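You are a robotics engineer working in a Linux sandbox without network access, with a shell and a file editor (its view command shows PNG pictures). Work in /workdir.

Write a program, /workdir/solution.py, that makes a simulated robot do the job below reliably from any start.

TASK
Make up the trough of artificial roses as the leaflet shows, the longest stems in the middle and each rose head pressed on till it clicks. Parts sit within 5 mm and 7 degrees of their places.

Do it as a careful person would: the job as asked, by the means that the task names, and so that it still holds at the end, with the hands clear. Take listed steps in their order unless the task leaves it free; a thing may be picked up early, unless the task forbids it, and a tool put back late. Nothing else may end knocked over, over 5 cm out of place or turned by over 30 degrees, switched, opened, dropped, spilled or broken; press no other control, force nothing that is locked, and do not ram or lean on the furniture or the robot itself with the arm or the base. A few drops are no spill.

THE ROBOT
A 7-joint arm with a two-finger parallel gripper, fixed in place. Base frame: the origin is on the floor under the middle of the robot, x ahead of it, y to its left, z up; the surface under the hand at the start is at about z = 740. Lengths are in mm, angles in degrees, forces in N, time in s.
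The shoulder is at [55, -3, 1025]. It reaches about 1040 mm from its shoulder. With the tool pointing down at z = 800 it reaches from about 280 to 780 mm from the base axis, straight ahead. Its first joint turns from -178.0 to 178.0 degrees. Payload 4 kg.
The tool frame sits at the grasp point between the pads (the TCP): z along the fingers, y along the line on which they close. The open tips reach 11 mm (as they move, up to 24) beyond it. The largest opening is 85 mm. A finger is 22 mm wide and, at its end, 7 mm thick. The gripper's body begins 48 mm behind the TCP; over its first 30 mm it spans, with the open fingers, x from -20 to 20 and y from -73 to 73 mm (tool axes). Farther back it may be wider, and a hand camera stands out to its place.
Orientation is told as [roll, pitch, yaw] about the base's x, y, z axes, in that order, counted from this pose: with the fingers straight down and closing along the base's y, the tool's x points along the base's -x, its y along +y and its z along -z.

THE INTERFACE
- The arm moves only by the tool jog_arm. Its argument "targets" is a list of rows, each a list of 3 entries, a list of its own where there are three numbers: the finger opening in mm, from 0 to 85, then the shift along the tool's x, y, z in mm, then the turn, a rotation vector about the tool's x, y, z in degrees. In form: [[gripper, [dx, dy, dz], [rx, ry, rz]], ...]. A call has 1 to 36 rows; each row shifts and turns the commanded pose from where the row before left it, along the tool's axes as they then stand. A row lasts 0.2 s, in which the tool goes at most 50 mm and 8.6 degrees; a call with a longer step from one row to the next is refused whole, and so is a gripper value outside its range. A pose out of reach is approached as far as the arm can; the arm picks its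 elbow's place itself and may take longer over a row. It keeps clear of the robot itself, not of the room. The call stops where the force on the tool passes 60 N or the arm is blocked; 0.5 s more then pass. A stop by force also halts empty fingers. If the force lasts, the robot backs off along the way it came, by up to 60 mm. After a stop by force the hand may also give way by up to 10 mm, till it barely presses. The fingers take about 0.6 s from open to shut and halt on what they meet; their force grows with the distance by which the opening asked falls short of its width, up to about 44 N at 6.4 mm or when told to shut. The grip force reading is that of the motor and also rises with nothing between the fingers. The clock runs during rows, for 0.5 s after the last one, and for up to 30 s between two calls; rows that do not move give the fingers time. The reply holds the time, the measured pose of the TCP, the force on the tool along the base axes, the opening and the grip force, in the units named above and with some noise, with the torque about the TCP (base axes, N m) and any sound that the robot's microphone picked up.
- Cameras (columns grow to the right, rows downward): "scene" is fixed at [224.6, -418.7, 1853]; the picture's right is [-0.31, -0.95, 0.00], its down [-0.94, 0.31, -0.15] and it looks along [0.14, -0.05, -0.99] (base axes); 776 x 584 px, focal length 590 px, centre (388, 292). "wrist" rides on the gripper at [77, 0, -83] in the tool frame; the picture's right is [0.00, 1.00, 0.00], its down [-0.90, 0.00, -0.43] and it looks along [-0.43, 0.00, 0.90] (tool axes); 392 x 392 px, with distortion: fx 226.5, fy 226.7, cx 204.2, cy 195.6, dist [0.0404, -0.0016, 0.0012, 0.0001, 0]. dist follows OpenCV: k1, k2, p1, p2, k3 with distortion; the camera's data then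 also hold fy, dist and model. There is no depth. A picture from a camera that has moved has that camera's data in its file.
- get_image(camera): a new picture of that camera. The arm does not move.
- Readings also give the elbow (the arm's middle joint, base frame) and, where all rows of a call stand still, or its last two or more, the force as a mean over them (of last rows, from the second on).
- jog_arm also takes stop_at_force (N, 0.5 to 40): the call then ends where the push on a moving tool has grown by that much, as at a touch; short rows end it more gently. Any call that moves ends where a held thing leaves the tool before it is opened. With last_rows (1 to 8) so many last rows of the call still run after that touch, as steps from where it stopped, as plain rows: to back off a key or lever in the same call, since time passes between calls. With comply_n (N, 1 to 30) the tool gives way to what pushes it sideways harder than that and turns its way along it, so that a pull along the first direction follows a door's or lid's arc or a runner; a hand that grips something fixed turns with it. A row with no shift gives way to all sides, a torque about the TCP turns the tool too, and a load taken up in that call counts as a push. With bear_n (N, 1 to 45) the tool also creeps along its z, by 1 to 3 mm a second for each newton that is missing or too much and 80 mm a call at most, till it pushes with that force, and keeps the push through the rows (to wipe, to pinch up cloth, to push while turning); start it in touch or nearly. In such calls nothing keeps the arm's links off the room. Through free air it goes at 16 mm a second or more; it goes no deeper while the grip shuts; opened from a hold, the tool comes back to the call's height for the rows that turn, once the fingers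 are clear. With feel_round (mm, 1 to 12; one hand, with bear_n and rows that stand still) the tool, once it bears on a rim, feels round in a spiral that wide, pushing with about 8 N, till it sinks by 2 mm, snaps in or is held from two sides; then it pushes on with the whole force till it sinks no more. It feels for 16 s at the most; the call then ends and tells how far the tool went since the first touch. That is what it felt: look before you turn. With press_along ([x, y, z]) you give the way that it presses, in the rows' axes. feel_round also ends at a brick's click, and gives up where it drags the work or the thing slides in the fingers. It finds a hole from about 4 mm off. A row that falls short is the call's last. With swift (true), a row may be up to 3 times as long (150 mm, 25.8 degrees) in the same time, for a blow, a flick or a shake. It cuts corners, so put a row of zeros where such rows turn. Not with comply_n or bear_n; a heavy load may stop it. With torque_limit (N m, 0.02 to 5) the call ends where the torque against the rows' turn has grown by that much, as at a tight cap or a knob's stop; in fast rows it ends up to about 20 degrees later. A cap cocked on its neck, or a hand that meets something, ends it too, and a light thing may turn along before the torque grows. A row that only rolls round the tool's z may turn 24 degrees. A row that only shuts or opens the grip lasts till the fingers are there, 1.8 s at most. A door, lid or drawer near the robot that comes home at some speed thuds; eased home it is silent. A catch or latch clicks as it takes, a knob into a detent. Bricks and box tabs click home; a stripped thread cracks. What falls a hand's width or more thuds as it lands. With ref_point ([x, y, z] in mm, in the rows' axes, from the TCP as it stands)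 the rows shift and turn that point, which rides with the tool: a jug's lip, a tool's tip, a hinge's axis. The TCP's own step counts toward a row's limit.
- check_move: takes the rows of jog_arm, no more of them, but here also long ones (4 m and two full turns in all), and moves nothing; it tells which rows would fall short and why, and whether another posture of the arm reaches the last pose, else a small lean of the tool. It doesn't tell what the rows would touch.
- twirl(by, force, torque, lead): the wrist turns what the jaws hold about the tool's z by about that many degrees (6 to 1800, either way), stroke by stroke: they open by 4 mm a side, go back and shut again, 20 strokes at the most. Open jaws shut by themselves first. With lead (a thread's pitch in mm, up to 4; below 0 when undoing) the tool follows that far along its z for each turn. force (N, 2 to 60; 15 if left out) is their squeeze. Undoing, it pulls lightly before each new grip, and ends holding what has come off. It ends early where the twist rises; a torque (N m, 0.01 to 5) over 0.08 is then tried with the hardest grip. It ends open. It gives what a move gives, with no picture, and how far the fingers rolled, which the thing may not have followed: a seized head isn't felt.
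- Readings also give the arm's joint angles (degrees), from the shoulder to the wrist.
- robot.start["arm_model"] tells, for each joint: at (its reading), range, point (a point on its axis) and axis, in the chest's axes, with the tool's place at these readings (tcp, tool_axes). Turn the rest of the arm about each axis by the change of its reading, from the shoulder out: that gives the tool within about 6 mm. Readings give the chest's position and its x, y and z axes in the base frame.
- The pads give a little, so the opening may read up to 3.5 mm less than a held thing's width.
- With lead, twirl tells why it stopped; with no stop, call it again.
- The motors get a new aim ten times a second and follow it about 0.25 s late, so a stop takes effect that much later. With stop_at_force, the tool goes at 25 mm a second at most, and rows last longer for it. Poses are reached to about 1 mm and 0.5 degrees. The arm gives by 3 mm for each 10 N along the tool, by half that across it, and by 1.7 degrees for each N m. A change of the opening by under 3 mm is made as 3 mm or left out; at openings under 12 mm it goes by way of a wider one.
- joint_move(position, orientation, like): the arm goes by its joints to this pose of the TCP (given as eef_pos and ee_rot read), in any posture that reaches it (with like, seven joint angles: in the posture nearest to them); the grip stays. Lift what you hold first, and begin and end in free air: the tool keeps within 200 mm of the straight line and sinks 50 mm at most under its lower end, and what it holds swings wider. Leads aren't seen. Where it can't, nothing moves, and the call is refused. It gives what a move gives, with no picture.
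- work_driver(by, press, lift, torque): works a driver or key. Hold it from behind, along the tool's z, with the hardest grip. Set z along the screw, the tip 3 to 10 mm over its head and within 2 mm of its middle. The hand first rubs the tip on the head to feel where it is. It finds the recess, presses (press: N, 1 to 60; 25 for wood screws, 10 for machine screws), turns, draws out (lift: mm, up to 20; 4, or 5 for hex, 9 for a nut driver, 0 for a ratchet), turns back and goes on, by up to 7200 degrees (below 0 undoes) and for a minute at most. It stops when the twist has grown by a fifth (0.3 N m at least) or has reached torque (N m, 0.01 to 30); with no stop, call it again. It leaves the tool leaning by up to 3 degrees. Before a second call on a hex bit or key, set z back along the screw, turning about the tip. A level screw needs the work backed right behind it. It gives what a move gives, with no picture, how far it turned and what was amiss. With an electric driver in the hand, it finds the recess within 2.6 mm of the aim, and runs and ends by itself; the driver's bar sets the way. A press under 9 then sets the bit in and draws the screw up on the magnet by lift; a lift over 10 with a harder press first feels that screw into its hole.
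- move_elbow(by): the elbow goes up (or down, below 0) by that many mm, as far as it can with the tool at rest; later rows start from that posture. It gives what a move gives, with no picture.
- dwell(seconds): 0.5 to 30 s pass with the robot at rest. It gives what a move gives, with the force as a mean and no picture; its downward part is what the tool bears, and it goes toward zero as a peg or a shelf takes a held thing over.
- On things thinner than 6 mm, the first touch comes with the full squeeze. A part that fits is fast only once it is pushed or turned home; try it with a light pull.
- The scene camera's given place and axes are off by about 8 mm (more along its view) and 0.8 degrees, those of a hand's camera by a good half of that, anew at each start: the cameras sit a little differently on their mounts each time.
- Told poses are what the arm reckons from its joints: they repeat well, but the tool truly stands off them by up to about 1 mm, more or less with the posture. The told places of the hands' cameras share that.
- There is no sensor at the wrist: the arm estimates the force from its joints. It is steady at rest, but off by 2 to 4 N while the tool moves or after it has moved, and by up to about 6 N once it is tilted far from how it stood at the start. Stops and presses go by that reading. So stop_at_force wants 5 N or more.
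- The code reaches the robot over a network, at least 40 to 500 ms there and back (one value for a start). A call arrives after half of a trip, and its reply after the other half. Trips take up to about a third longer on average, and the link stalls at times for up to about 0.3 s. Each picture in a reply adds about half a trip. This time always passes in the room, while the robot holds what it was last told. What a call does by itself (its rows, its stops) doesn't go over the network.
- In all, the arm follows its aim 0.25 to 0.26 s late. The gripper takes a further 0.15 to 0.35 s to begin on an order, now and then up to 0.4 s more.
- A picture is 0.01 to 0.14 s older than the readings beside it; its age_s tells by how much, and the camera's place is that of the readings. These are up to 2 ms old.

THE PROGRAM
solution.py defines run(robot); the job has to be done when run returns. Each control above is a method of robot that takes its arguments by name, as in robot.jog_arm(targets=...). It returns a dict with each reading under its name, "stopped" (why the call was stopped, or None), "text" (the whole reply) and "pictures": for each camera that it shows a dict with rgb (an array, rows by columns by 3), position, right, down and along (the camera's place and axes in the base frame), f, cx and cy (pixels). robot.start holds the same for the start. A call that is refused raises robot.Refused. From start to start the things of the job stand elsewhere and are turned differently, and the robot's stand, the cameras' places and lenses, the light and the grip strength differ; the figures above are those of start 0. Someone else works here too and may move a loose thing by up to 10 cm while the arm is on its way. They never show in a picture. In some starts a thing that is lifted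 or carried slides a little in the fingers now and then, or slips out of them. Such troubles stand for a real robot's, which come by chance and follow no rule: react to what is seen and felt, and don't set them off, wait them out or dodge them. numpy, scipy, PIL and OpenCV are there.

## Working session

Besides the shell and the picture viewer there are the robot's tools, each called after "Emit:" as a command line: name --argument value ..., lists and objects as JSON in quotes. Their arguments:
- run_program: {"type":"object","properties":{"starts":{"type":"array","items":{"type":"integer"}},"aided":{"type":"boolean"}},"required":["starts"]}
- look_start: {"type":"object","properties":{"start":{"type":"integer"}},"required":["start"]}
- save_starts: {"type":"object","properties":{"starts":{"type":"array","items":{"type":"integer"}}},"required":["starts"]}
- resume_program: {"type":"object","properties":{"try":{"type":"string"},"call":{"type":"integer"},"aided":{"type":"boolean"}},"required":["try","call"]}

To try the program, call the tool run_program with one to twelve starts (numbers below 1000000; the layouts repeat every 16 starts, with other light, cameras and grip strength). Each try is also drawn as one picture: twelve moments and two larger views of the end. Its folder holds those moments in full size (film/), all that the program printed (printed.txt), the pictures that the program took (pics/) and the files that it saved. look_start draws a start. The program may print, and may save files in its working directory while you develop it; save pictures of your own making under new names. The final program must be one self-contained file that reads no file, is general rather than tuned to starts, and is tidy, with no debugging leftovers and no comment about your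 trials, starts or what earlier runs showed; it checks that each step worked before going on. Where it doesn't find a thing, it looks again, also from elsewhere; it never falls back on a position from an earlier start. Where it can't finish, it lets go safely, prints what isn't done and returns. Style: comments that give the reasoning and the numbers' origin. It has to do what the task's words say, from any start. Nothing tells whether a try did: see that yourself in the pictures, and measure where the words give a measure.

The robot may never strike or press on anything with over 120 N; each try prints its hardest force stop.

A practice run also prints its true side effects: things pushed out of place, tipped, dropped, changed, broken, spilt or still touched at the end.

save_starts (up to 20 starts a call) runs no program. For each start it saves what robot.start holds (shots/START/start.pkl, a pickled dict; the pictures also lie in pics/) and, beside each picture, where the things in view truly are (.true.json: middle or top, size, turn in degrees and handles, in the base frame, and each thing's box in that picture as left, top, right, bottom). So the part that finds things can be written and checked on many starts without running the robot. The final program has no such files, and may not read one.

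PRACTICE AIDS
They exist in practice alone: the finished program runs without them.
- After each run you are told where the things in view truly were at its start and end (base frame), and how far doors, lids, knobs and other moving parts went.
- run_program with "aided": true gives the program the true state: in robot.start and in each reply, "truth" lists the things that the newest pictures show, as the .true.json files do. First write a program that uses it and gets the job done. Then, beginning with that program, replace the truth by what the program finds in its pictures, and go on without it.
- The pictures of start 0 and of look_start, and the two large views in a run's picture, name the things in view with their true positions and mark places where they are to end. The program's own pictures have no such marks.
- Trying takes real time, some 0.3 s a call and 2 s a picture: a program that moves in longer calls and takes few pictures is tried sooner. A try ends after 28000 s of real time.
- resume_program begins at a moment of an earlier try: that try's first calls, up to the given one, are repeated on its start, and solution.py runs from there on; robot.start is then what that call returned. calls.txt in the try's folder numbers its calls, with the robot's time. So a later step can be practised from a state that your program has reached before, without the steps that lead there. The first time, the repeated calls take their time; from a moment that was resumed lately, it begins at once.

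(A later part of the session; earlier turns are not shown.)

```bash
cd /workdir; cat shots/4/pics/000_scene.true.json; echo; cat shots/4/pics/000_wrist.true.json; ls runs runs/*
```

```text
{"time_s": 0.0, "things": [{"name": "moss block", "centre": [368.0, -354.0, 774.0], "size": [149.0, 50.0, 50.0], "yaw": -44.0, "tilt": 0, "foot_top_z": [749.0, 799.0], "box": [375, 287, 431, 377]}, {"name": "moss block", "centre": [640.0, -504.0, 770.0], "size": [149.0, 50.0, 50.0], "yaw": 101.0, "tilt": 4, "foot_top_z": [740.0, 801.0], "box": [283, 164, 333, 247]}, {"name": "short stem", "centre": [565.0, -77.0, 815.0], "size": [39.0, 37.0, 125.0], "yaw": -135.0, "tilt": 0, "foot_top_z": [753.0, 878.0], "box": [211, 411, 234, 434]}, {"name": "medium stem", "centre": [621.0, -131.0, 831.0], "size": [39.0, 37.0, 155.0], "yaw": -135.0, "tilt": 2, "foot_top_z": [752.0, 909.0], "box": [194, 367, 222, 389]}, {"name": "long stem", "centre": [751.0, -266.0, 758.0], "size": [39.0, 37.0, 185.0], "yaw": -116.0, "tilt": 101, "foot_top_z": [714.0, 802.0], "box": [165, 263, 233, 313]}, {"name": "long stem", "centre": [568.0, -184.0, 846.0], "size": [39.0, 37.0, 185.0], "yaw": -135.0, "tilt": 2, "foot_top_z": [752.0, 939.0], "box": [236, 352, 264, 374]}, {"name": "medium stem", "centre": [707.0, -220.0, 767.0], "size": [39.0, 37.0, 155.0], "yaw": -14.0, "tilt": 90, "foot_top_z": [748.0, 787.0], "box": [173, 288, 234, 352]}, {"name": "short stem", "centre": [491.0, -143.0, 764.0], "size": [39.0, 37.0, 125.0], "yaw": 22.0, "tilt": 78, "foot_top_z": [727.0, 801.0], "box": [280, 373, 301, 445]}, {"name": "yellow rose head", "centre": [254.0, -495.0, 787.0], "size": [44.0, 44.0, 44.0], "yaw": -135.0, "tilt": 0, "foot_top_z": [765.0, 809.0], "box": [480, 275, 506, 300]}, {"name": "pink rose head", "centre":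 [258.0, -605.0, 787.0], "size": [44.0, 44.0, 44.0], "yaw": -135.0, "tilt": 0, "foot_top_z": [765.0, 809.0], "box": [501, 224, 527, 248]}, {"name": "white rose head", "centre": [198.0, -438.0, 787.0], "size": [44.0, 44.0, 44.0], "yaw": -135.0, "tilt": 0, "foot_top_z": [765.0, 809.0], "box": [496, 315, 523, 341]}, {"name": "white rose head", "centre": [201.0, -548.0, 787.0], "size": [44.0, 44.0, 44.0], "yaw": -135.0, "tilt": 0, "foot_top_z": [765.0, 809.0], "box": [518, 262, 544, 287]}, {"name": "pink rose head", "centre": [145.0, -491.0, 787.0], "size": [44.0, 44.0, 44.0], "yaw": -135.0, "tilt": 0, "foot_top_z": [765.0, 809.0], "box": [535, 302, 562, 327]}, {"name": "yellow rose head", "centre": [311.0, -552.0, 787.0], "size": [44.0, 44.0, 44.0], "yaw": -135.0, "tilt": 0, "foot_top_z": [765.0, 809.0], "box": [464, 236, 489, 260]}]}
{"time_s": 0.0, "things": [{"name": "moss block", "centre": [368.0, -354.0, 774.0], "size": [149.0, 50.0, 50.0], "yaw": -44.0, "tilt": 0, "foot_top_z": [749.0, 799.0], "box": [214, 236, 289, 307]}, {"name": "moss block", "centre": [640.0, -504.0, 770.0], "size": [149.0, 50.0, 50.0], "yaw": 101.0, "tilt": 4, "foot_top_z": [740.0, 801.0], "box": [147, 335, 212, 372]}, {"name": "short stem", "centre": [565.0, -77.0, 815.0], "size": [39.0, 37.0, 125.0], "yaw": -135.0, "tilt": 0, "foot_top_z": [753.0, 878.0]}, {"name": "medium stem", "centre": [621.0, -131.0, 831.0], "size": [39.0, 37.0, 155.0], "yaw": -135.0, "tilt": 2, "foot_top_z": [752.0, 909.0]}, {"name": "long stem", "centre": [751.0, -266.0, 758.0], "size": [39.0, 37.0, 185.0], "yaw": -116.0, "tilt": 101, "foot_top_z": [714.0, 802.0], "box": [257, 361, 282, 386]}, {"name": "long stem", "centre": [568.0, -184.0, 846.0], "size": [39.0, 37.0, 185.0], "yaw": -135.0, "tilt": 2, "foot_top_z": [752.0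, 939.0], "box": [314, 337, 336, 372]}, {"name": "medium stem", "centre": [707.0, -220.0, 767.0], "size": [39.0, 37.0, 155.0], "yaw": -14.0, "tilt": 90, "foot_top_z": [748.0, 787.0], "box": [261, 358, 317, 377]}, {"name": "short stem", "centre": [491.0, -143.0, 764.0], "size": [39.0, 37.0, 125.0], "yaw": 22.0, "tilt": 78, "foot_top_z": [727.0, 801.0]}, {"name": "yellow rose head", "centre": [254.0, -495.0, 787.0], "size": [44.0, 44.0, 44.0], "yaw": -135.0, "tilt": 0, "foot_top_z": [765.0, 809.0], "box": [161, 218, 190, 242]}, {"name": "pink rose head", "centre": [258.0, -605.0, 787.0], "size": [44.0, 44.0, 44.0], "yaw": -135.0, "tilt": 0, "foot_top_z": [765.0, 809.0], "box": [97, 219, 126, 243]}, {"name": "white rose head", "centre": [198.0, -438.0, 787.0], "size": [44.0, 44.0, 44.0], "yaw": -135.0, "tilt": 0, "foot_top_z": [765.0, 809.0], "box": [194, 187, 225, 214]}, {"name": "white rose head", "centre": [201.0, -548.0, 787.0], "size": [44.0, 44.0, 44.0], "yaw": -135.0, "tilt": 0, "foot_top_z": [765.0, 809.0], "box": [126, 189, 155, 216]}, {"name": "pink rose head", "centre": [145.0, -491.0, 787.0], "size": [44.0, 44.0, 44.0], "yaw": -135.0, "tilt": 0, "foot_top_z": [765.0, 809.0], "box": [159, 154, 190, 184]}, {"name": "yellow rose head", "centre": [311.0, -552.0, 787.0], "size": [44.0, 44.0, 44.0], "yaw": -135.0, "tilt": 0, "foot_top_z": [765.0, 809.0], "box": [133, 243, 159, 268]}]}runs:
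002_start13

runs/002_start13:
pics
```

View /workdir/runs/002_start13/pics/000_scene.png

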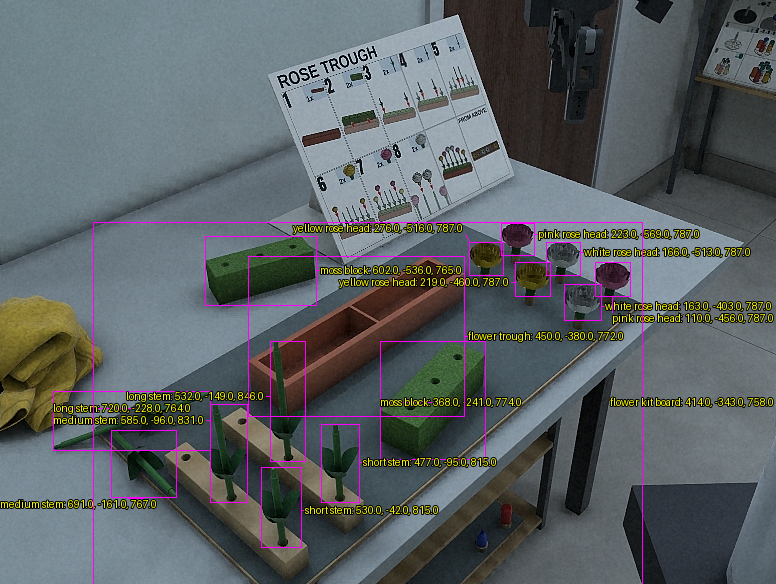

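```bash
cd /workdir; cat > /tmp/tab.py <<'E'
import json,pickle,numpy as np,sys
for i in map(int,sys.argv[1:]):
    th=json.load(open(f'shots/{i}/pics/000_scene.true.json'))['things']
    th2=json.load(open(f'shots/{i}/pics/000_wrist.true.json'))['things']
    th+= [t for t in th2 if not any(t['centre']==u['centre'] for u in th)]
    d=pickle.load(open(f'shots/{i}/start.pkl','rb'))
    hs=[t for t in th if 'head' in t['name']]
    yaw=hs[0]['yaw']
    a=np.radians(yaw); z0=hs[0]['foot_top_z'][0]-25
    R=np.array([[np.cos(a),np.sin(a)],[-np.sin(a),np.cos(a)]])
    c=np.mean([t['centre'][:2] for t in hs],0)-R.T@[257.5,-106.5]
    print('---',i,'trough',c.round(),yaw,z0,'eef',d['eef_pos'],'robot',(R@(-c)).round(),'cam',d['pictures']['scene']['position'].round(), len(th),len(hs))
    for t in th:
        if 'trough' in t['name'] or 'board' in t['name']: continue
        if 'head' in t['name'] and t['tilt']<3: continue
        if 'stem' in t['name'] and t['tilt']<10: continue
        p=R@(np.array(t['centre'][:2])-c)
        print('   %-12s'%t['name'],p.round(),t['centre'][2]-z0,'yaw',(t['yaw']-yaw+180)%360-180,'tilt',t['tilt'])
E
python3 /tmp/tab.py $(seq 4 15)
```

```text
--- 4 trough [ 485. -415.] -135.0 740.0 eef [108.2, -447.0, 1041.5] robot [  50. -636.] cam [ 282. -120. 1816.] 14 6
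   moss block   [  40. -126.] 34.0 yaw 91.0 tilt 0
   moss block   [-46. 173.] 30.0 yaw -124.0 tilt 4
   long stem    [-293.   83.] 18.0 yaw 19.0 tilt 101
   medium stem  [-295.   19.] 27.0 yaw 121.0 tilt 90
   short stem   [-196. -188.] 24.0 yaw 157.0 tilt 78
--- 5 trough [ 379. -521.] -135.0 740.0 eef [90.1, -426.3, 1029.4] robot [-100. -636.] cam [-155. -324. 2199.] 16 6
   moss block   [  -8. -140.] 34.0 yaw -11.0 tilt 0
   moss block   [95. 92.] 34.0 yaw 0.0 tilt 0
   short stem   [-394. -158.] 11.0 yaw 93.0 tilt 81
   medium stem  [-336. -243.] 18.0 yaw -65.0 tilt 88
   medium stem  [-283.   21.] 27.0 yaw 18.0 tilt 81
   short stem   [-166. -176.] 25.0 yaw 31.0 tilt 81
--- 6 trough [ 415. -485.] -135.0 740.0 eef [305.2, -343.8, 1058.1] robot [ -50. -636.] cam [ 183.  -67. 2132.] 16 6
   moss block   [-95.  91.] 34.0 yaw 0.0 tilt 0
   moss block   [95. 91.] 34.0 yaw 0.0 tilt 0
   medium stem  [-291.  110.] 20.0 yaw 21.0 tilt 105
--- 7 trough [ 379. -450.] -135.0 740.0 eef [139.3, -438.5, 1074.8] robot [ -50. -586.] cam [-501. -431. 1424.] 16 6
   moss block   [  50. -142.] 34.0 yaw 21.0 tilt 0
   moss block   [95. 92.] 34.0 yaw 0.0 tilt 0
--- 8 trough [ 450. -450.] -135.0 740.0 eef [542.4, -33.9, 1005.7] robot [  -0. -636.] cam [ 123. -330. 1842.] 15 6
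   moss block   [ -46. -104.] 34.0 yaw -15.0 tilt 0
   moss block   [95. 91.] 34.0 yaw 0.0 tilt 0
   long stem    [-267.  110.] 24.0 yaw -156.0 tilt 101
   medium stem  [-324.   20.] 27.0 yaw 115.0 tilt 74
--- 9 trough [ 379. -521.] -135.0 740.0 eef [453.7, -291.5, 1003.5] robot [-100. -636.] cam [ -50. -578. 1803.] 16 6
   moss block   [ 82. -84.] 34.0 yaw -8.0 tilt 0
   moss block   [-27. 146.] 32.0 yaw 127.0 tilt 5
   short stem   [-351. -187.] 16.0 yaw -180.0 tilt 81
--- 10 trough [ 536. -100.] -90.0 740.0 eef [513.5, -127.4, 1004.0] robot [-100. -536.] cam [ 241. -294. 1850.] 16 6
   moss block   [ -95. -104.] 34.0 yaw -6.0 tilt 0
   moss block   [95. 92.] 34.0 yaw 0.0 tilt 0
   long stem    [-269.   97.] 24.0 yaw -159.0 tilt 101
--- 11 trough [ 379. -379.] -135.0 740.0 eef [455.6, -61.1, 1071.4] robot [  -0. -536.] cam [ -74.  -36. 2137.] 16 6
   moss block   [-118. -131.] 34.0 yaw 73.0 tilt 0
   moss block   [-76. 149.] 30.0 yaw 8.0 tilt 14
--- 12 trough [ 379. -450.] -135.0 740.0 eef [138.8, -438.2, 1005.5] robot [ -50. -586.] cam [ 361. -101. 1835.] 16 6
   moss block   [-122.  142.] 30.0 yaw 4.0 tilt 15
   moss block   [95. 92.] 34.0 yaw 0.0 tilt 0
   long stem    [-336.   68.] 18.0 yaw 44.0 tilt 101
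   long stem    [-271.  -31.] 43.0 yaw -122.0 tilt 90
   medium stem  [-380.  -16.] 14.0 yaw 50.0 tilt 81
   short stem   [-165. -165.] 25.0 yaw -152.0 tilt 81
--- 13 trough [ 450. -379.] -135.0 740.0 eef [214.2, -407.0, 1071.6] robot [  50. -587.] cam [ 429.  464. 1409.] 16 6
   moss block   [ -40. -156.] 34.0 yaw -171.0 tilt 0
   moss block   [  3. 218.] 25.0 yaw -19.0 tilt 0
   long stem    [-298.   84.] 24.0 yaw -121.0 tilt 101
   medium stem  [-325.   16.] 27.0 yaw -5.0 tilt 81
--- 14 trough [ 450. -450.] -135.0 740.0 eef [272.8, -369.9, 1017.2] robot [   0. -637.] cam [ 210. -297. 1844.] 16 6
   moss block   [ -17. -144.] 34.0 yaw -72.0 tilt 0
   moss block   [-80. 167.] 30.0 yaw -52.0 tilt 4
   long stem    [-185.  -61.] 19.0 yaw -4.0 tilt 96
--- 15 trough [ 485. -415.] -135.0 740.0 eef [242.1, -391.4, 1035.2] robot [  50. -636.] cam [ 171. -352. 1852.] 16 6
   moss block   [  11. -145.] 34.0 yaw 143.0 tilt 0
   moss block   [-46. 144.] 32.0 yaw 95.0 tilt 5
```

Emit:
save_starts --starts '[16,17,18,19,20,21,22,23,24,25,26,27,28,29,30,31]'

```text
shots/16: start.pkl, pics/000_scene.true.json, pics/000_wrist.true.json
shots/17: start.pkl, pics/000_scene.true.json, pics/000_wrist.true.json
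shots/18: start.pkl, pics/000_scene.true.json, pics/000_wrist.true.json
shots/19: start.pkl, pics/000_scene.true.json, pics/000_wrist.true.json
shots/20: start.pkl, pics/000_scene.true.json, pics/000_wrist.true.json
shots/21: start.pkl, pics/000_scene.true.json, pics/000_wrist.true.json
shots/22: start.pkl, pics/000_scene.true.json, pics/000_wrist.true.json
shots/23: start.pkl, pics/000_scene.true.json, pics/000_wrist.true.json
shots/24: start.pkl, pics/000_scene.true.json, pics/000_wrist.true.json
shots/25: start.pkl, pics/000_scene.true.json, pics/000_wrist.true.json
shots/26: start.pkl, pics/000_scene.true.json, pics/000_wrist.true.json
shots/27: start.pkl, pics/000_scene.true.json, pics/000_wrist.true.json
shots/28: start.pkl, pics/000_scene.true.json, pics/000_wrist.true.json
shots/29: start.pkl, pics/000_scene.true.json, pics/000_wrist.true.json
shots/30: start.pkl, pics/000_scene.true.json, pics/000_wrist.true.json
shots/31: start.pkl, pics/000_scene.true.json, pics/000_wrist.true.json
```

```bash
cd /workdir; python3 /tmp/tab.py 19 20 21 26 28 29 | head -60;  python3 -c "
import pickle,cv2,numpy as np
ims=[cv2.resize(pickle.load(open(f'shots/{i}/start.pkl','rb'))['pictures']['scene']['rgb'],(388,292),interpolation=cv2.INTER_AREA) for i in range(16,32)]
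cv2.imwrite(f'/tmp/a.png',np.vstack([np.hstack(ims[4*k:4*k+4]) for k in range(4)])[:,:,::-1])
"
```

```text
--- 19 trough [ 486. -485.] -135.0 740.0 eef [170.1, -427.0, 1000.2] robot [   0. -687.] cam [ 253. -364. 1879.] 16 6
   moss block   [ -46. -144.] 34.0 yaw 116.0 tilt 0
   moss block   [95. 91.] 34.0 yaw 0.0 tilt 0
   short stem   [-382. -190.] 16.0 yaw -137.0 tilt 81
   short stem   [-164. -156.] 25.0 yaw -37.0 tilt 81
--- 20 trough [ 485. -415.] -135.0 740.0 eef [246.4, -388.2, 1046.7] robot [  50. -636.] cam [-653. -531. 1609.] 16 6
   moss block   [  40. -126.] 34.0 yaw 91.0 tilt 0
   moss block   [-46. 173.] 30.0 yaw -124.0 tilt 4
   long stem    [-293.   83.] 18.0 yaw 19.0 tilt 101
   medium stem  [-295.   19.] 27.0 yaw 121.0 tilt 90
   short stem   [-196. -188.] 24.0 yaw 157.0 tilt 78
--- 21 trough [ 379. -521.] -135.0 740.0 eef [-5.3, -457.8, 1008.7] robot [-100. -636.] cam [-1570. -1061.  2001.] 15 6
   moss block   [  -8. -140.] 34.0 yaw -11.0 tilt 0
   moss block   [95. 92.] 34.0 yaw 0.0 tilt 0
   short stem   [-394. -158.] 11.0 yaw 93.0 tilt 81
   medium stem  [-336. -243.] 18.0 yaw -65.0 tilt 88
   medium stem  [-283.   21.] 27.0 yaw 18.0 tilt 81
   short stem   [-166. -176.] 25.0 yaw 31.0 tilt 81
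--- 26 trough [ 536. -100.] -90.0 740.0 eef [358.3, -323.2, 1038.4] robot [-100. -536.] cam [ 302. -441. 1831.] 16 6
   moss block   [ -95. -104.] 34.0 yaw -6.0 tilt 0
   moss block   [95. 92.] 34.0 yaw 0.0 tilt 0
   long stem    [-269.   97.] 24.0 yaw -159.0 tilt 101
--- 28 trough [ 379. -450.] -135.0 740.0 eef [431.6, -158.2, 1096.3] robot [ -50. -586.] cam [ 188. -301. 1861.] 16 6
   moss block   [-122.  142.] 30.0 yaw 4.0 tilt 15
   moss block   [95. 92.] 34.0 yaw 0.0 tilt 0
   long stem    [-336.   68.] 18.0 yaw 44.0 tilt 101
   long stem    [-271.  -31.] 43.0 yaw -122.0 tilt 90
   medium stem  [-380.  -16.] 14.0 yaw 50.0 tilt 81
   short stem   [-165. -165.] 25.0 yaw -152.0 tilt 81
--- 29 trough [ 450. -379.] -135.0 740.0 eef [56.1, -456.5, 997.6] robot [  50. -587.] cam [ 586.  236. 1648.] 14 6
   moss block   [ -40. -156.] 34.0 yaw -171.0 tilt 0
   moss block   [  3. 218.] 25.0 yaw -19.0 tilt 0
   long stem    [-298.   84.] 24.0 yaw -121.0 tilt 101
   medium stem  [-325.   16.] 27.0 yaw -5.0 tilt 81
```

View /tmp/a.png

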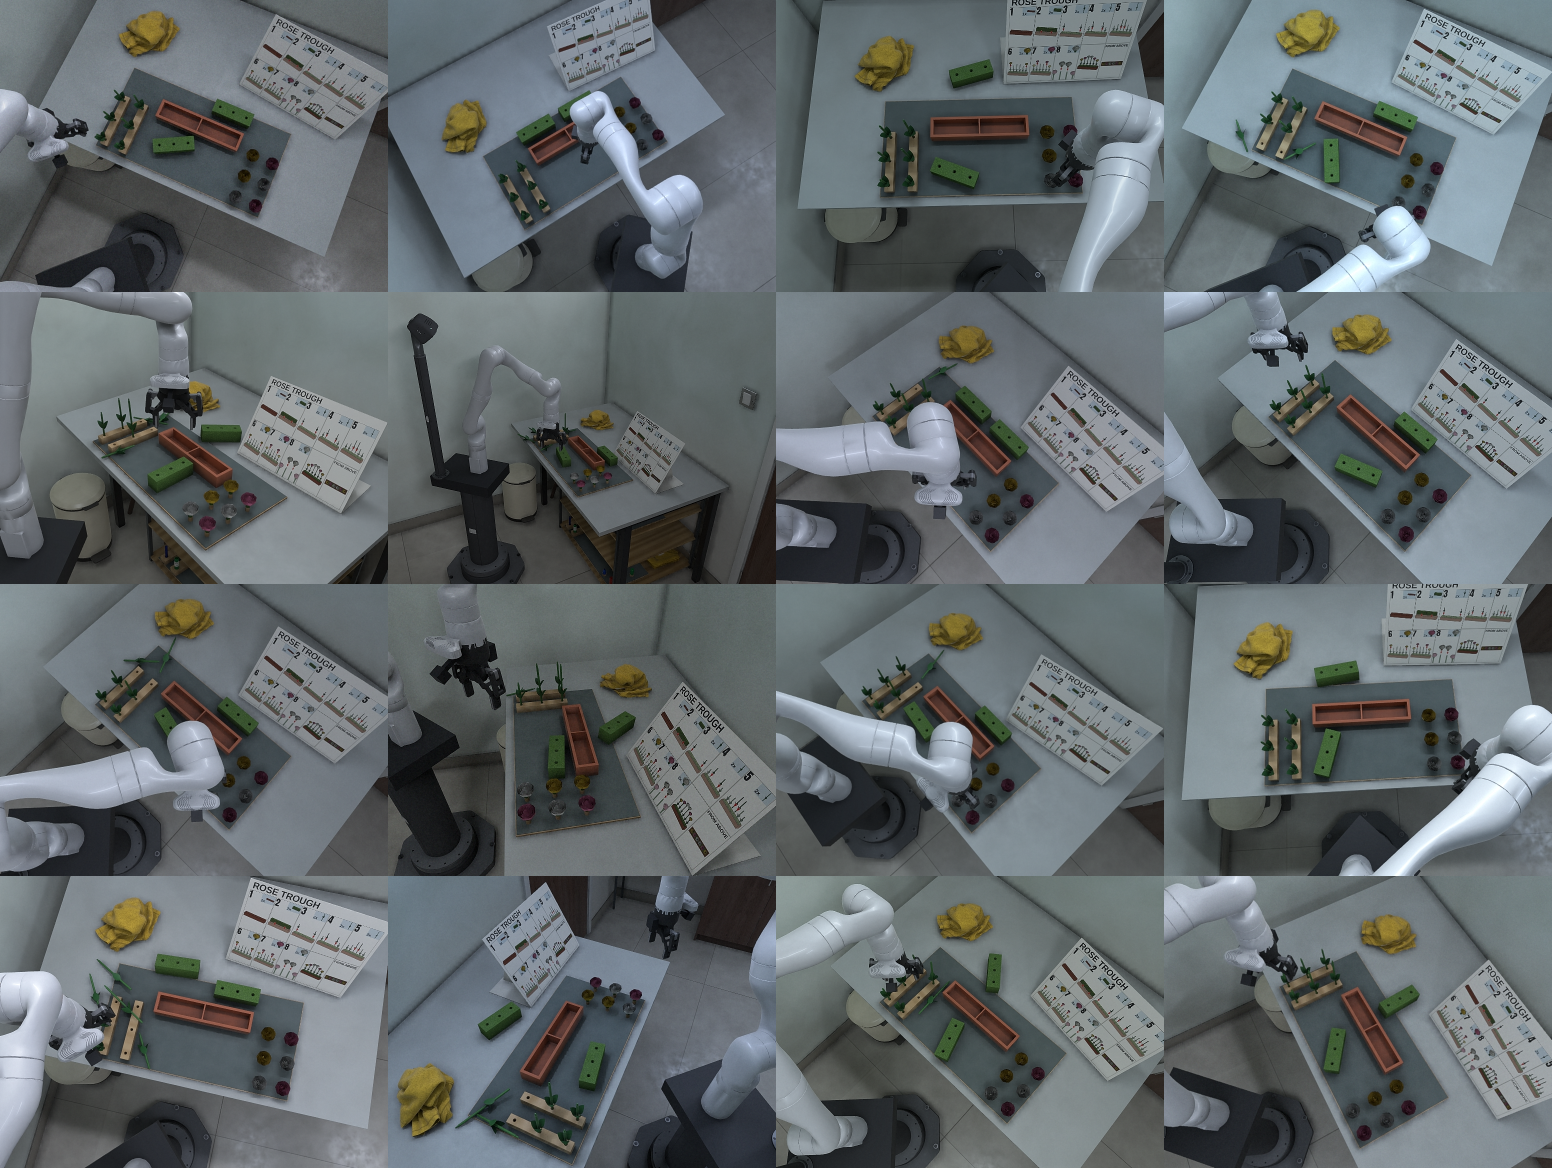

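```bash
mkdir -p /workdir/dev; cd /workdir; cat > dev/base0.py <<'E'
import numpy as np, cv2, pickle, time
from scipy.spatial.transform import Rotation as Rot
R0=np.diag([-1.,1,-1])
def rz(a): return Rot.from_euler('z',a,degrees=True).as_matrix()
def ry(a): return Rot.from_euler('y',a,degrees=True).as_matrix()
def rx(a): return Rot.from_euler('x',a,degrees=True).as_matrix()
class A:
    def __init__(s,robot):
        s.r=robot; s.last=robot.start; s.op=85; s.n=0; s.log=[]
    def pose(s):
        return np.array(s.last['eef_pos'],float), Rot.from_euler('xyz',s.last['ee_rot'],degrees=True).as_matrix()@R0
    def rows(s,p,R,op,step=45,ang=8):
        p0,Rc=s.pose()
        rv=Rot.from_matrix(Rc.T@R).as_rotvec(degrees=True)
        n=int(max(1,np.ceil(np.linalg.norm(p-p0)/step),np.ceil(np.linalg.norm(rv)/ang)))
        out=[]
        for i in range(n):
            out.append([float(op),(Rc.T@((p-p0)/n)).tolist(),(rv/n).tolist()])
            Rc=Rc@Rot.from_rotvec(rv/n,degrees=True).as_matrix()
        return out
    def go(s,p,R=None,op=None,step=45,ang=8,quiet=False,**k):
        p=np.array(p,float)
        if R is None: R=s.pose()[1]
        if op is not None: s.op=op
        rows=s.rows(p,R,s.op,step,ang)
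        t=time.time()
        while rows:
            s.last=s.r.jog_arm(targets=rows[:36],**k); rows=rows[36:]
        q,Q=s.pose()
        if not quiet: print('go',p.round(1),'err',(q-p).round(1),np.round(Rot.from_matrix(Q@R.T).as_rotvec(degrees=True),1),s.last['stopped'],'F',s.last['force'],'op',s.last['opening'],'j',s.last['joint angles'],'t',s.last['clock'],round(time.time()-t,1))
        return s.last
    def grip(s,op):
        s.op=op; s.last=s.r.jog_arm(targets=[[op,[0,0,0],[0,0,0]]]); print('grip',op,s.last['opening'],s.last['grip_force'],s.last['force'],s.last['stopped'])
    def pic(s,cam='wrist'):
        t=time.time()
        r=s.r.get_image(camera=cam); s.log.append(r); pickle.dump(s.log,open('log.pkl','wb'))
        return r
    def look(s,target,yaw,tilt,dist):
        """camera axis through target; tilt: lean of the tool about its y"""
        R=rz(yaw)@R0@ry(tilt)
        along=R@np.array([-0.4304,0,0.9027])
        p=np.array(target)-along*dist-R@np.array([77,0,-83.])
        s.go(p,R); return s.pic()
E
cat dev/base0.py > solution.py; cat >> solution.py <<'E'
def run(robot):
    a=A(robot)
    print(robot.start.keys()); print(robot.start['truth'])
    p,R=a.pose()
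    r=a.go(p+[0,0,30]); print(r.keys(), r['text'], r.get('pictures',{}).keys())
    r=a.pic(); print(r.keys(), r['text'])
    a.look([450,-521,790],-45,0,350)
    a.look([450,-521,790],-45,0,220)
    a.look([416,-408,799],-45,0,200)
    a.look([416,-408,799],-45,0,170)
    a.go([400,-400,1050])
    a.look([219,-601,790],-45,0,250)
    a.look([163,-545,790],-45,0,170)
    a.look([163,-545,780],-45,-25,170)
    a.go([400,-300,1050],rz(-45)@R0)
    a.look([540,-260,830],-45,0,350)
    a.look([476,-236,830],-45,-25,260)
    a.look([530,-183,830],-45,-25,210)
    a.go([400,-300,1050],rz(-45)@R0)
E
```

```text
(no output)
```

Emit:
run_program --starts '[0]' --aided true

```text
start 0: the program ran to its end; ended at 24 s after 25 calls; force stops 0; side effects: none; picture: runs/004_start0/film.png
truly, at the start (base frame, mm): moss block middle [416.0, -408.0, 774.0], turned -107.0 degrees; moss block middle [447.0, -653.0, 774.0], turned -135.0 degrees; short stem middle [530.0, -183.0, 815.0], turned -135.0 degrees; medium stem middle [585.0, -237.0, 831.0], turned -135.0 degrees; long stem middle [590.0, -349.0, 845.0], turned -135.0 degrees; long stem middle [532.0, -290.0, 846.0], turned -135.0 degrees; medium stem middle [642.0, -294.0, 831.0], turned -135.0 degrees; short stem middle [476.0, -236.0, 815.0], turned -135.0 degrees; yellow rose head middle [219.0, -601.0, 787.0], turned -135.0 degrees; pink rose head middle [223.0, -711.0, 787.0], turned -135.0 degrees; white rose head middle [163.0, -545.0, 787.0], turned -135.0 degrees; white rose head middle [166.0, -654.0, 787.0], turned -135.0 degrees; pink rose head middle [109.0, -598.0, 787.0], turned -135.0 degrees; yellow rose head middle [276.0, -658.0, 787.0], turned -135.0 degrees; flower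 kit board middle [414.0, -484.0, 758.0], turned -135.0 degrees; flower trough middle [450.0, -521.0, 772.0], turned -135.0 degrees
truly, at the end (base frame, mm): moss block middle [416.0, -408.0, 774.0], turned -107.0 degrees; moss block middle [447.0, -653.0, 774.0], turned -135.0 degrees; short stem middle [530.0, -183.0, 815.0], turned -135.0 degrees; medium stem middle [585.0, -237.0, 831.0], turned -135.0 degrees; long stem middle [590.0, -349.0, 845.0], turned -135.0 degrees; long stem middle [532.0, -290.0, 846.0], turned -135.0 degrees; medium stem middle [642.0, -294.0, 831.0], turned -135.0 degrees; short stem middle [476.0, -236.0, 815.0], turned -135.0 degrees; yellow rose head middle [219.0, -601.0, 787.0], turned -135.0 degrees; pink rose head middle [223.0, -711.0, 787.0], turned -135.0 degrees; white rose head middle [163.0, -545.0, 787.0], turned -135.0 degrees; white rose head middle [166.0, -654.0, 787.0], turned -135.0 degrees; pink rose head middle [109.0, -598.0, 787.0], turned -135.0 degrees; yellow rose head middle [276.0, -658.0, 787.0], turned -135.0 degrees; flower kit board middle [414.0, -484.0, 758.0], turned -135.0 degrees; flower trough middle [450.0, -521.0, 772.0], turned -135.0 degrees
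ures']) clock: 1.3
eef_pos: [268.9, -379.3, 1049.8]
ee_rot: [0.0, 0.0, 0.0]
force: [0.3, 0.0, 0.8]
wrist_torque: [0.02, -0.08, 0.05]
opening: 85.2
grip_force: 0.1
joint angles: [-59.8, 17.3, 2.2, 85.0, -0.7, 77.7, -118.0]
elbow: [119.0, -111.0, 1426.1]
joints allow a turn about the tool's z of: [60.0, -350.0]
chest position: [-0.1, -0.1, 1024.7]
chest axes: [[1.0, 0.0, 0.0], [0.0, 1.0, 0.0], [0.0, 0.0, 1.0]] dict_keys([])
dict_keys(['stopped', 'text', 'taken', 'truth', 'pictures']) taken
go [ 397.9 -468.9 1022.9] err [ 0.2 -0.8 -0.8] [0.1 0.3 0.1] None F [-0.2, 0.2, -0.5] op 85.2 j [-49.5, 39.3, 10.8, 54.4, -6.6, 87.1, -166.6] t 3.2 1.5
go [ 437.5 -508.5  905.6] err [ 0.8 -0.   0.4] [ 0.1 -0.1  0. ] None F [-1.1, 1.4, 0.3] op 85.2 j [-49.0, 51.3, 11.4, 52.5, -9.2, 77.0, -166.7] t 4.8 1.5
go [ 409.6 -401.6  896.5] err [-1.   0.4  0.5] [-0.4 -0.4  0. ] None F [-0.3, -0.9, -0.7] op 85.2 j [-39.8, 37.5, 15.9, 82.5, -11.0, 61.0, -167.2] t 6.1 1.4
go [ 418.7 -410.7  869.5] err [ 0.4 -0.3 -0.2] [-0.1  0.2  0. ] None F [-0.1, 0.1, 0.8] op 85.2 j [-39.9, 41.5, 15.8, 80.4, -11.8, 59.7, -167.0] t 7.1 0.9
go [ 400. -400. 1050.] err [-0.4 -0.7 -0.2] [ 0.2 -0.1 -0. ] None F [0.1, -1.5, 1.4] op 85.2 j [-40.1, 30.7, 18.0, 65.2, -9.1, 85.6, -168.5] t 8.9 1.8
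go [ 197.4 -579.4  932.7] err [ 0.4 -0.3 -0.4] [ 0.1 -0.3  0.2] None F [0.3, 2.0, 0.3] op 85.2 j [-68.3, 44.6, 18.5, 62.0, -13.6, 75.4, -139.6] t 10.9 1.9
go [ 165.7 -547.7  860.5] err [-0.8  0.3  0.9] [-0.3  0.3 -0.3] None F [-0.9, -0.9, 1.6] op 85.2 j [-69.6, 43.4, 17.2, 78.6, -13.2, 59.7, -136.3] t 12.0 1.1
go [ 144.4 -526.4  845.5] err [-0.1 -0.6  0.1] [0.1 0.3 0.1] None F [0.1, 0.6, 1.3] op 85.2 j [-96.3, 34.9, -7.7, 106.5, -32.6, 24.6, -106.0] t 13.6 1.5
go [ 400. -300. 1050.] err [-0.8  0.1  1.2] [-0.1 -0.4 -0.2] None F [0.1, 0.5, 1.5] op 85.2 j [-25.1, 20.3, 24.3, 81.9, -8.6, 79.3, -175.6] t 16.2 2.4
go [ 487.9 -207.9 1062.9] err [-0.2 -1.7  0.4] [ 0.2 -0.1  0.2] None F [-0.5, 0.8, -0.2] op 85.2 j [8.9, 31.0, 62.0, 75.6, -27.3, 88.9, -174.9] t 18.3 2.0
go [ 408.3 -168.3  952.7] err [ 1.1  1.4 -0.2] [-0.1 -0.   0.2] None F [-1.5, -1.3, 2.3] op 85.2 j [55.7, 29.6, 100.2, 129.3, -46.5, 38.0, -152.5] t 20.7 2.2
go [ 489.6 -142.6  920.9] err [ 0.2 -0.  -0.4] [-0.2  0.3 -0.5] None F [-0.5, 1.4, -0.8] op 85.2 j [46.9, 40.1, 84.8, 120.4, -54.6, 40.1, -159.3] t 21.9 1.3
go [ 400. -300. 1050.] err [-0.6 -1.1 -0.7] [ 0.1 -0.5  0.2] None F [-0.5, -0.1, 2.3] op 85.2 j [2.0, 34.4, 77.4, 82.9, -33.9, 88.8, -151.1] t 23.8 1.9
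```

```bash
cd /workdir; ls runs/004_start0 runs/004_start0/pics | head -60; head -c 1500 runs/004_start0/printed.txt; cat > dev/mont.py <<'E'
import sys,cv2,numpy as np
def mont(files,out='/tmp/a.png',cols=2,scale=2.0,gain=1.0):
    ims=[]
    for f in files:
        im=cv2.imread(f) if isinstance(f,str) else f
        im=cv2.resize(im,None,fx=scale,fy=scale,interpolation=cv2.INTER_CUBIC if scale>=1 else cv2.INTER_AREA)
        im=np.clip(im*gain,0,255).astype(np.uint8)
        if isinstance(f,str): cv2.putText(im,f.split('/')[-1],(4,14),0,0.5,(0,255,255),1)
        ims.append(im)
    h=max(i.shape[0] for i in ims);w=max(i.shape[1] for i in ims)
    rows=(len(ims)+cols-1)//cols
    M=np.zeros((rows*h,cols*w,3),np.uint8)
    for k,i in enumerate(ims): M[k//cols*h:k//cols*h+i.shape[0],k%cols*w:k%cols*w+i.shape[1]]=i
    cv2.imwrite(out,M)
if __name__=='__main__':
    mont(sys.argv[4:],cols=int(sys.argv[1]),scale=float(sys.argv[2]),gain=float(sys.argv[3]))
E
python3 dev/mont.py 3 1.5 1.3 $(ls runs/004_start0/pics/*wrist.png | tail -10 | head -9)
```

```text
runs/004_start0:
calls.txt
film
film.png
log.pkl
pics
printed.txt
solution.py

runs/004_start0/pics:
000_scene.json
000_scene.png
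000_wrist.json
000_wrist.png
002_wrist.json
002_wrist.png
004_wrist.json
004_wrist.png
006_wrist.json
006_wrist.png
009_wrist.json
009_wrist.png
011_wrist.json
011_wrist.png
014_wrist.json
014_wrist.png
017_wrist.json
017_wrist.png
019_wrist.json
019_wrist.png
023_wrist.json
023_wrist.png
025_wrist.json
025_wrist.png
027_wrist.json
027_wrist.png
dict_keys(['stopped', 'text', 'clock', 'eef_pos', 'ee_rot', 'force', 'wrist_torque', 'opening', 'grip_force', 'joint angles', 'elbow', 'chest position', 'chest axes', 'truth', 'pictures', 'arm_model'])
[{'name': 'moss block', 'centre': [416.0, -408.0, 774.0], 'size': [149.0, 50.0, 50.0], 'yaw': -107.0, 'tilt': 0, 'foot_top_z': [749.0, 799.0]}, {'name': 'moss block', 'centre': [447.0, -653.0, 774.0], 'size': [149.0, 50.0, 50.0], 'yaw': -135.0, 'tilt': 0, 'foot_top_z': [749.0, 799.0]}, {'name': 'short stem', 'centre': [530.0, -183.0, 815.0], 'size': [39.0, 37.0, 125.0], 'yaw': -135.0, 'tilt': 0, 'foot_top_z': [753.0, 878.0]}, {'name': 'medium stem', 'centre': [585.0, -237.0, 831.0], 'size': [39.0, 37.0, 155.0], 'yaw': -135.0, 'tilt': 2, 'foot_top_z': [752.0, 909.0]}, {'name': 'long stem', 'centre': [590.0, -349.0, 845.0], 'size': [39.0, 37.0, 185.0], 'yaw': -135.0, 'tilt': 0, 'foot_top_z': [753.0, 938.0]}, {'name': 'long stem', 'centre': [532.0, -290.0, 846.0], 'size': [39.0, 37.0, 185.0], 'yaw': -135.0, 'tilt': 2, 'foot_top_z': [752.0, 939.0]}, {'name': 'medium stem', 'centre': [642.0, -294.0, 831.0], 'size': [39.0, 37.0, 155.0], 'yaw': -135.0, 'tilt': 2, 'foot_top_z': [752.0, 909.0]}, {'name': 'short stem', 'centre': [476.0, -236.0, 815.0], 'size': [39.0, 37.0, 125.0], 'yaw': -135.0, 'tilt': 0, 'foot_top_z': [753.0, 878.0]}, {'name': 'yellow rose head', 'centre': [219.0, -601.0, 787.0], 'size': [44.0, 44.0, 44.0], 'yaw': -135.0,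 'tilt': 0, 'foot_top_z': [765.0, 809.0]}, {'nam
```

View /tmp/a.png

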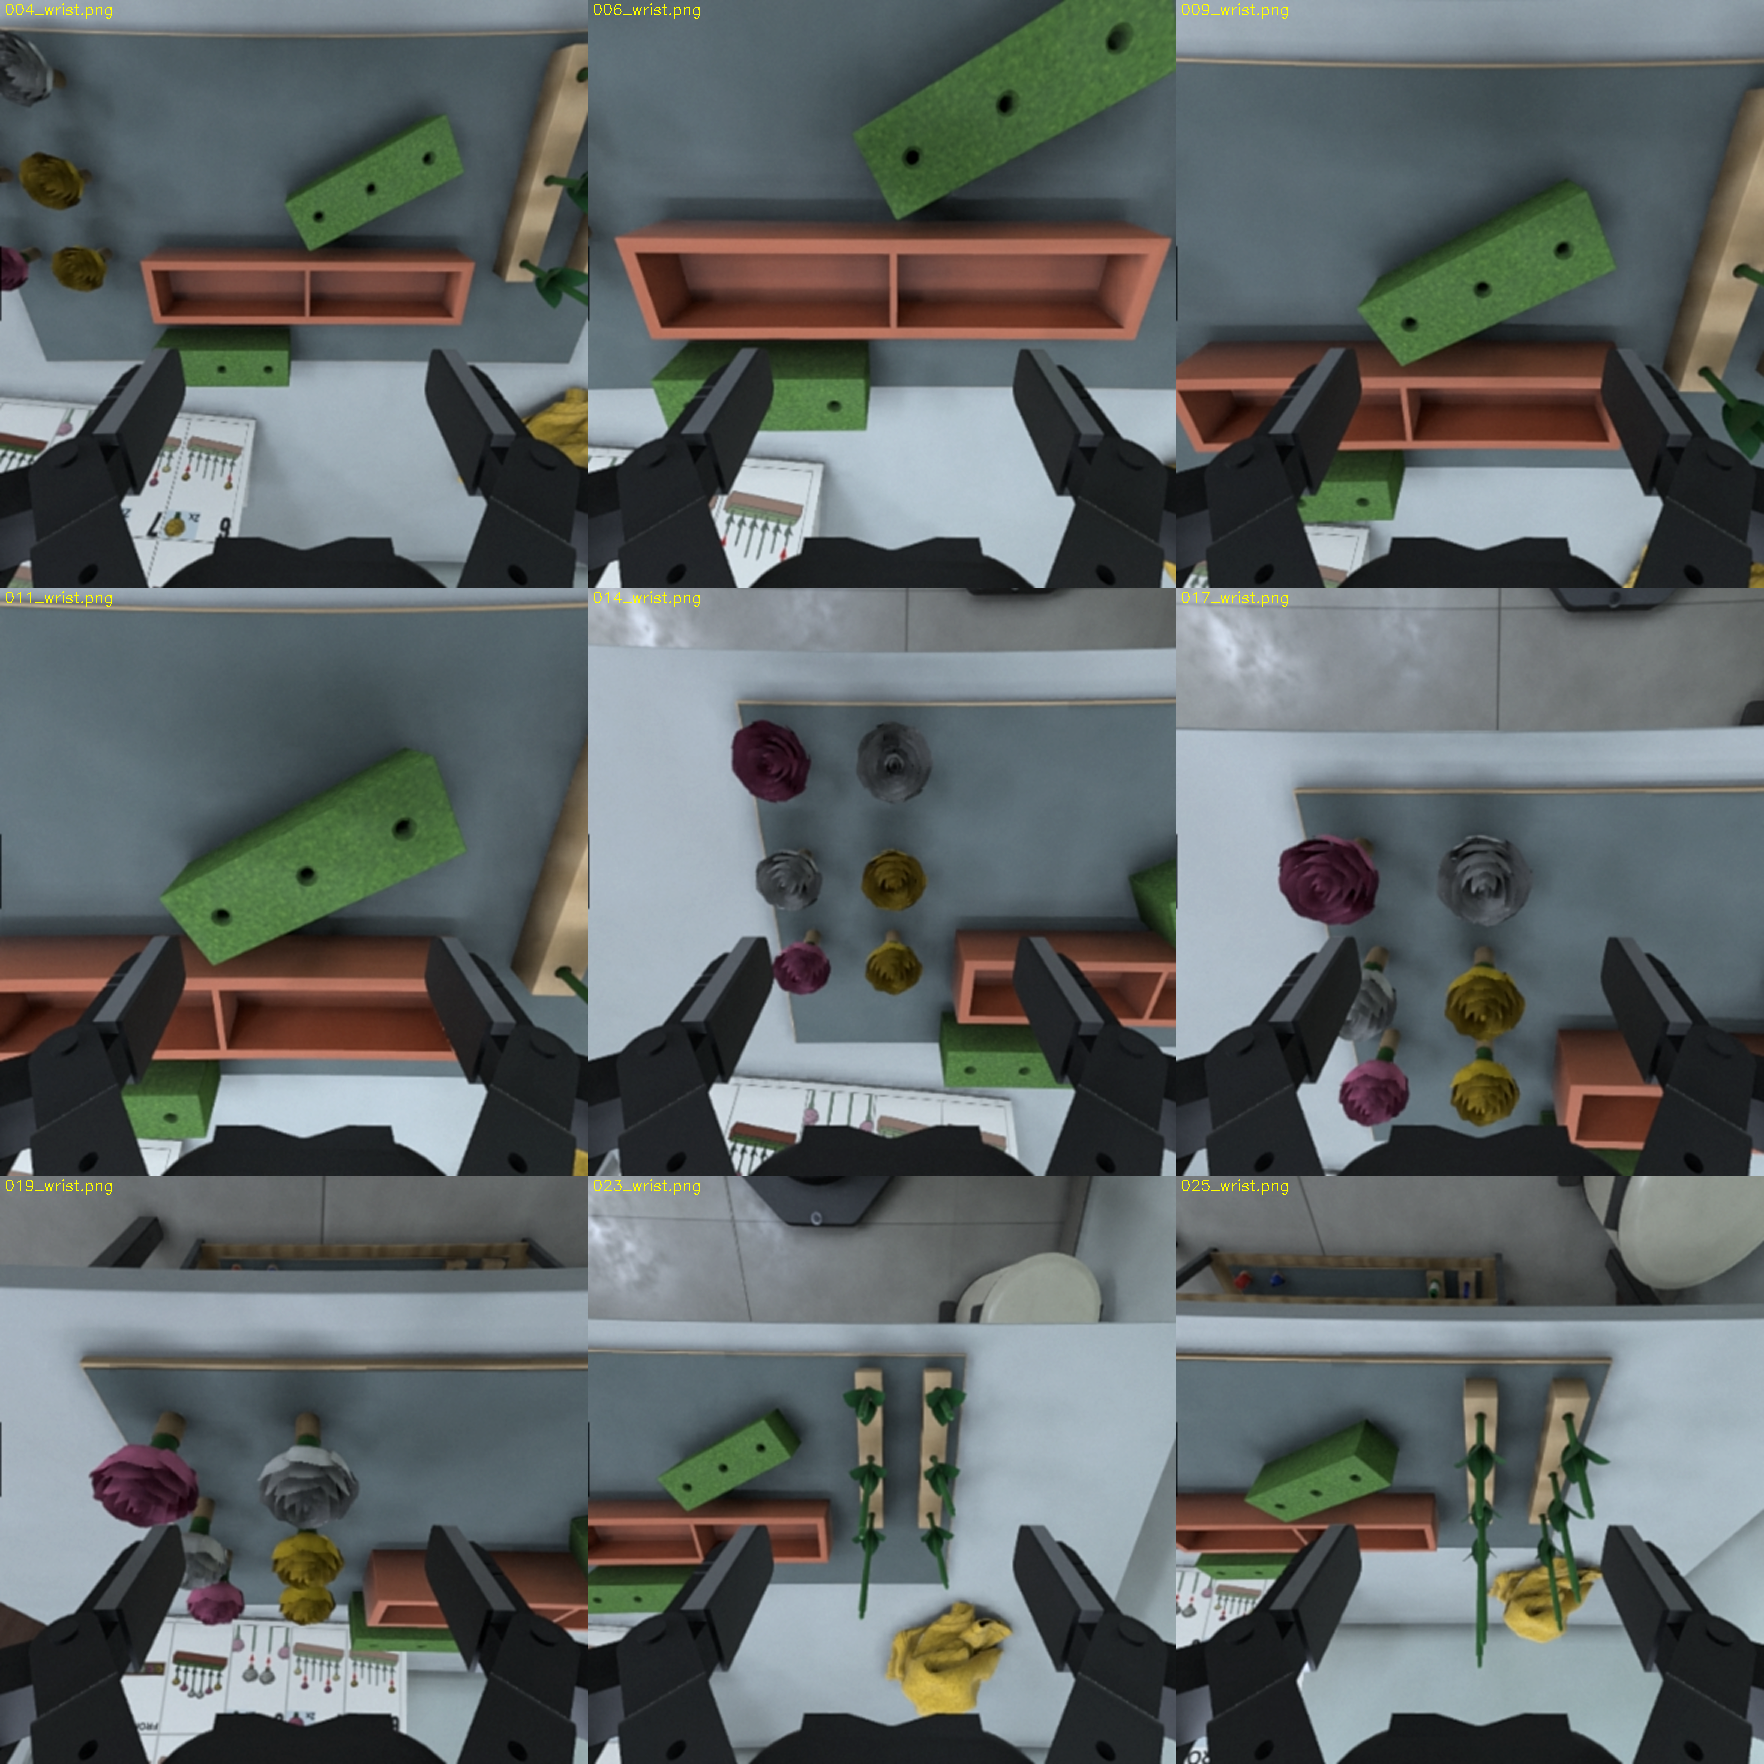

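```bash
cd /workdir; cat dev/base0.py > solution.py; cat >> solution.py <<'E'
def show(r,names):
    for t in r['truth']:
        if any(n in t['name'] for n in names): print('    ',t['name'],t['centre'],t['yaw'],t['tilt'],t['foot_top_z'])
def run(robot):
    a=A(robot)
    u=np.array([-1,-1,0])/2**.5; v=np.array([1,-1,0])/2**.5; Z=np.array([0,0,1.])
    T=np.array([450.3,-520.9,0])
    R=rz(45)@R0
    a.go([447,-653,950],R,op=68); a.pic()
    a.go([447,-653,799],R); a.pic()
    a.grip(44); a.pic()
    a.go([447,-653,880],R); show(a.pic(),['moss'])
    c=T+77.5*u
    a.go(c+Z*880,R); a.go(c+Z*855,R); show(a.pic(),['moss','trough'])
    r=a.go(c+Z*816,R,step=4,stop_at_force=8); print(r['text']); show(a.pic(),['moss','trough'])
    a.grip(62); show(a.pic(),['moss','trough'])
    a.go(c+Z*860,R); a.grip(0); a.pic()
    r=a.go(c+25*u+Z*815,R,step=4,stop_at_force=15); print(r['text']); show(a.pic(),['moss','trough'])
    a.go(c+Z*900,R,op=85); show(a.pic(),['moss','trough'])
    # stem
    s=np.array([476,-236,0.])
    a.go(c+Z*1000,R);a.go(s+Z*1000,R,op=40); a.pic()
    a.go(s+Z*900,R); a.pic()
    a.go(s+Z*865,R); a.pic()
    a.grip(0); a.pic()
    a.go(s+Z*1040,R); show(a.pic(),['short'])
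    h=c+52*u
    a.go(h+Z*1040,R); a.pic()
    a.go(h+Z*925,R); show(a.pic(),['short','moss'])
    r=a.go(h+Z*865,R,step=4,stop_at_force=10); print(r['text']); show(a.pic(),['short','moss'])
    a.grip(40); a.go(h+Z*920,R); show(a.pic(),['short','moss'])
    a.go(h+Z*1000,R); show(a.pic(),['short','moss'])
    # head
    g=np.array([276,-658,0.])
    a.go(g+Z*1000,R,op=65); a.go(g+Z*850,R); a.pic()
    a.go(g+Z*805,R); a.pic()
    a.grip(0); a.pic()
    a.go(g+Z*960,R); show(a.pic(),['yellow'])
    a.go(h+Z*960,R); a.pic()
    a.go(h+Z*935,R); show(a.pic(),['yellow','short'])
    r=a.go(h+Z*890,R,step=3,stop_at_force=25); print(r['text']); show(a.pic(),['yellow','short'])
    a.grip(65); a.go(h+Z*1000,R); show(a.pic(),['yellow','short']); a.pic('scene')
E
```

```text
(no output)
```

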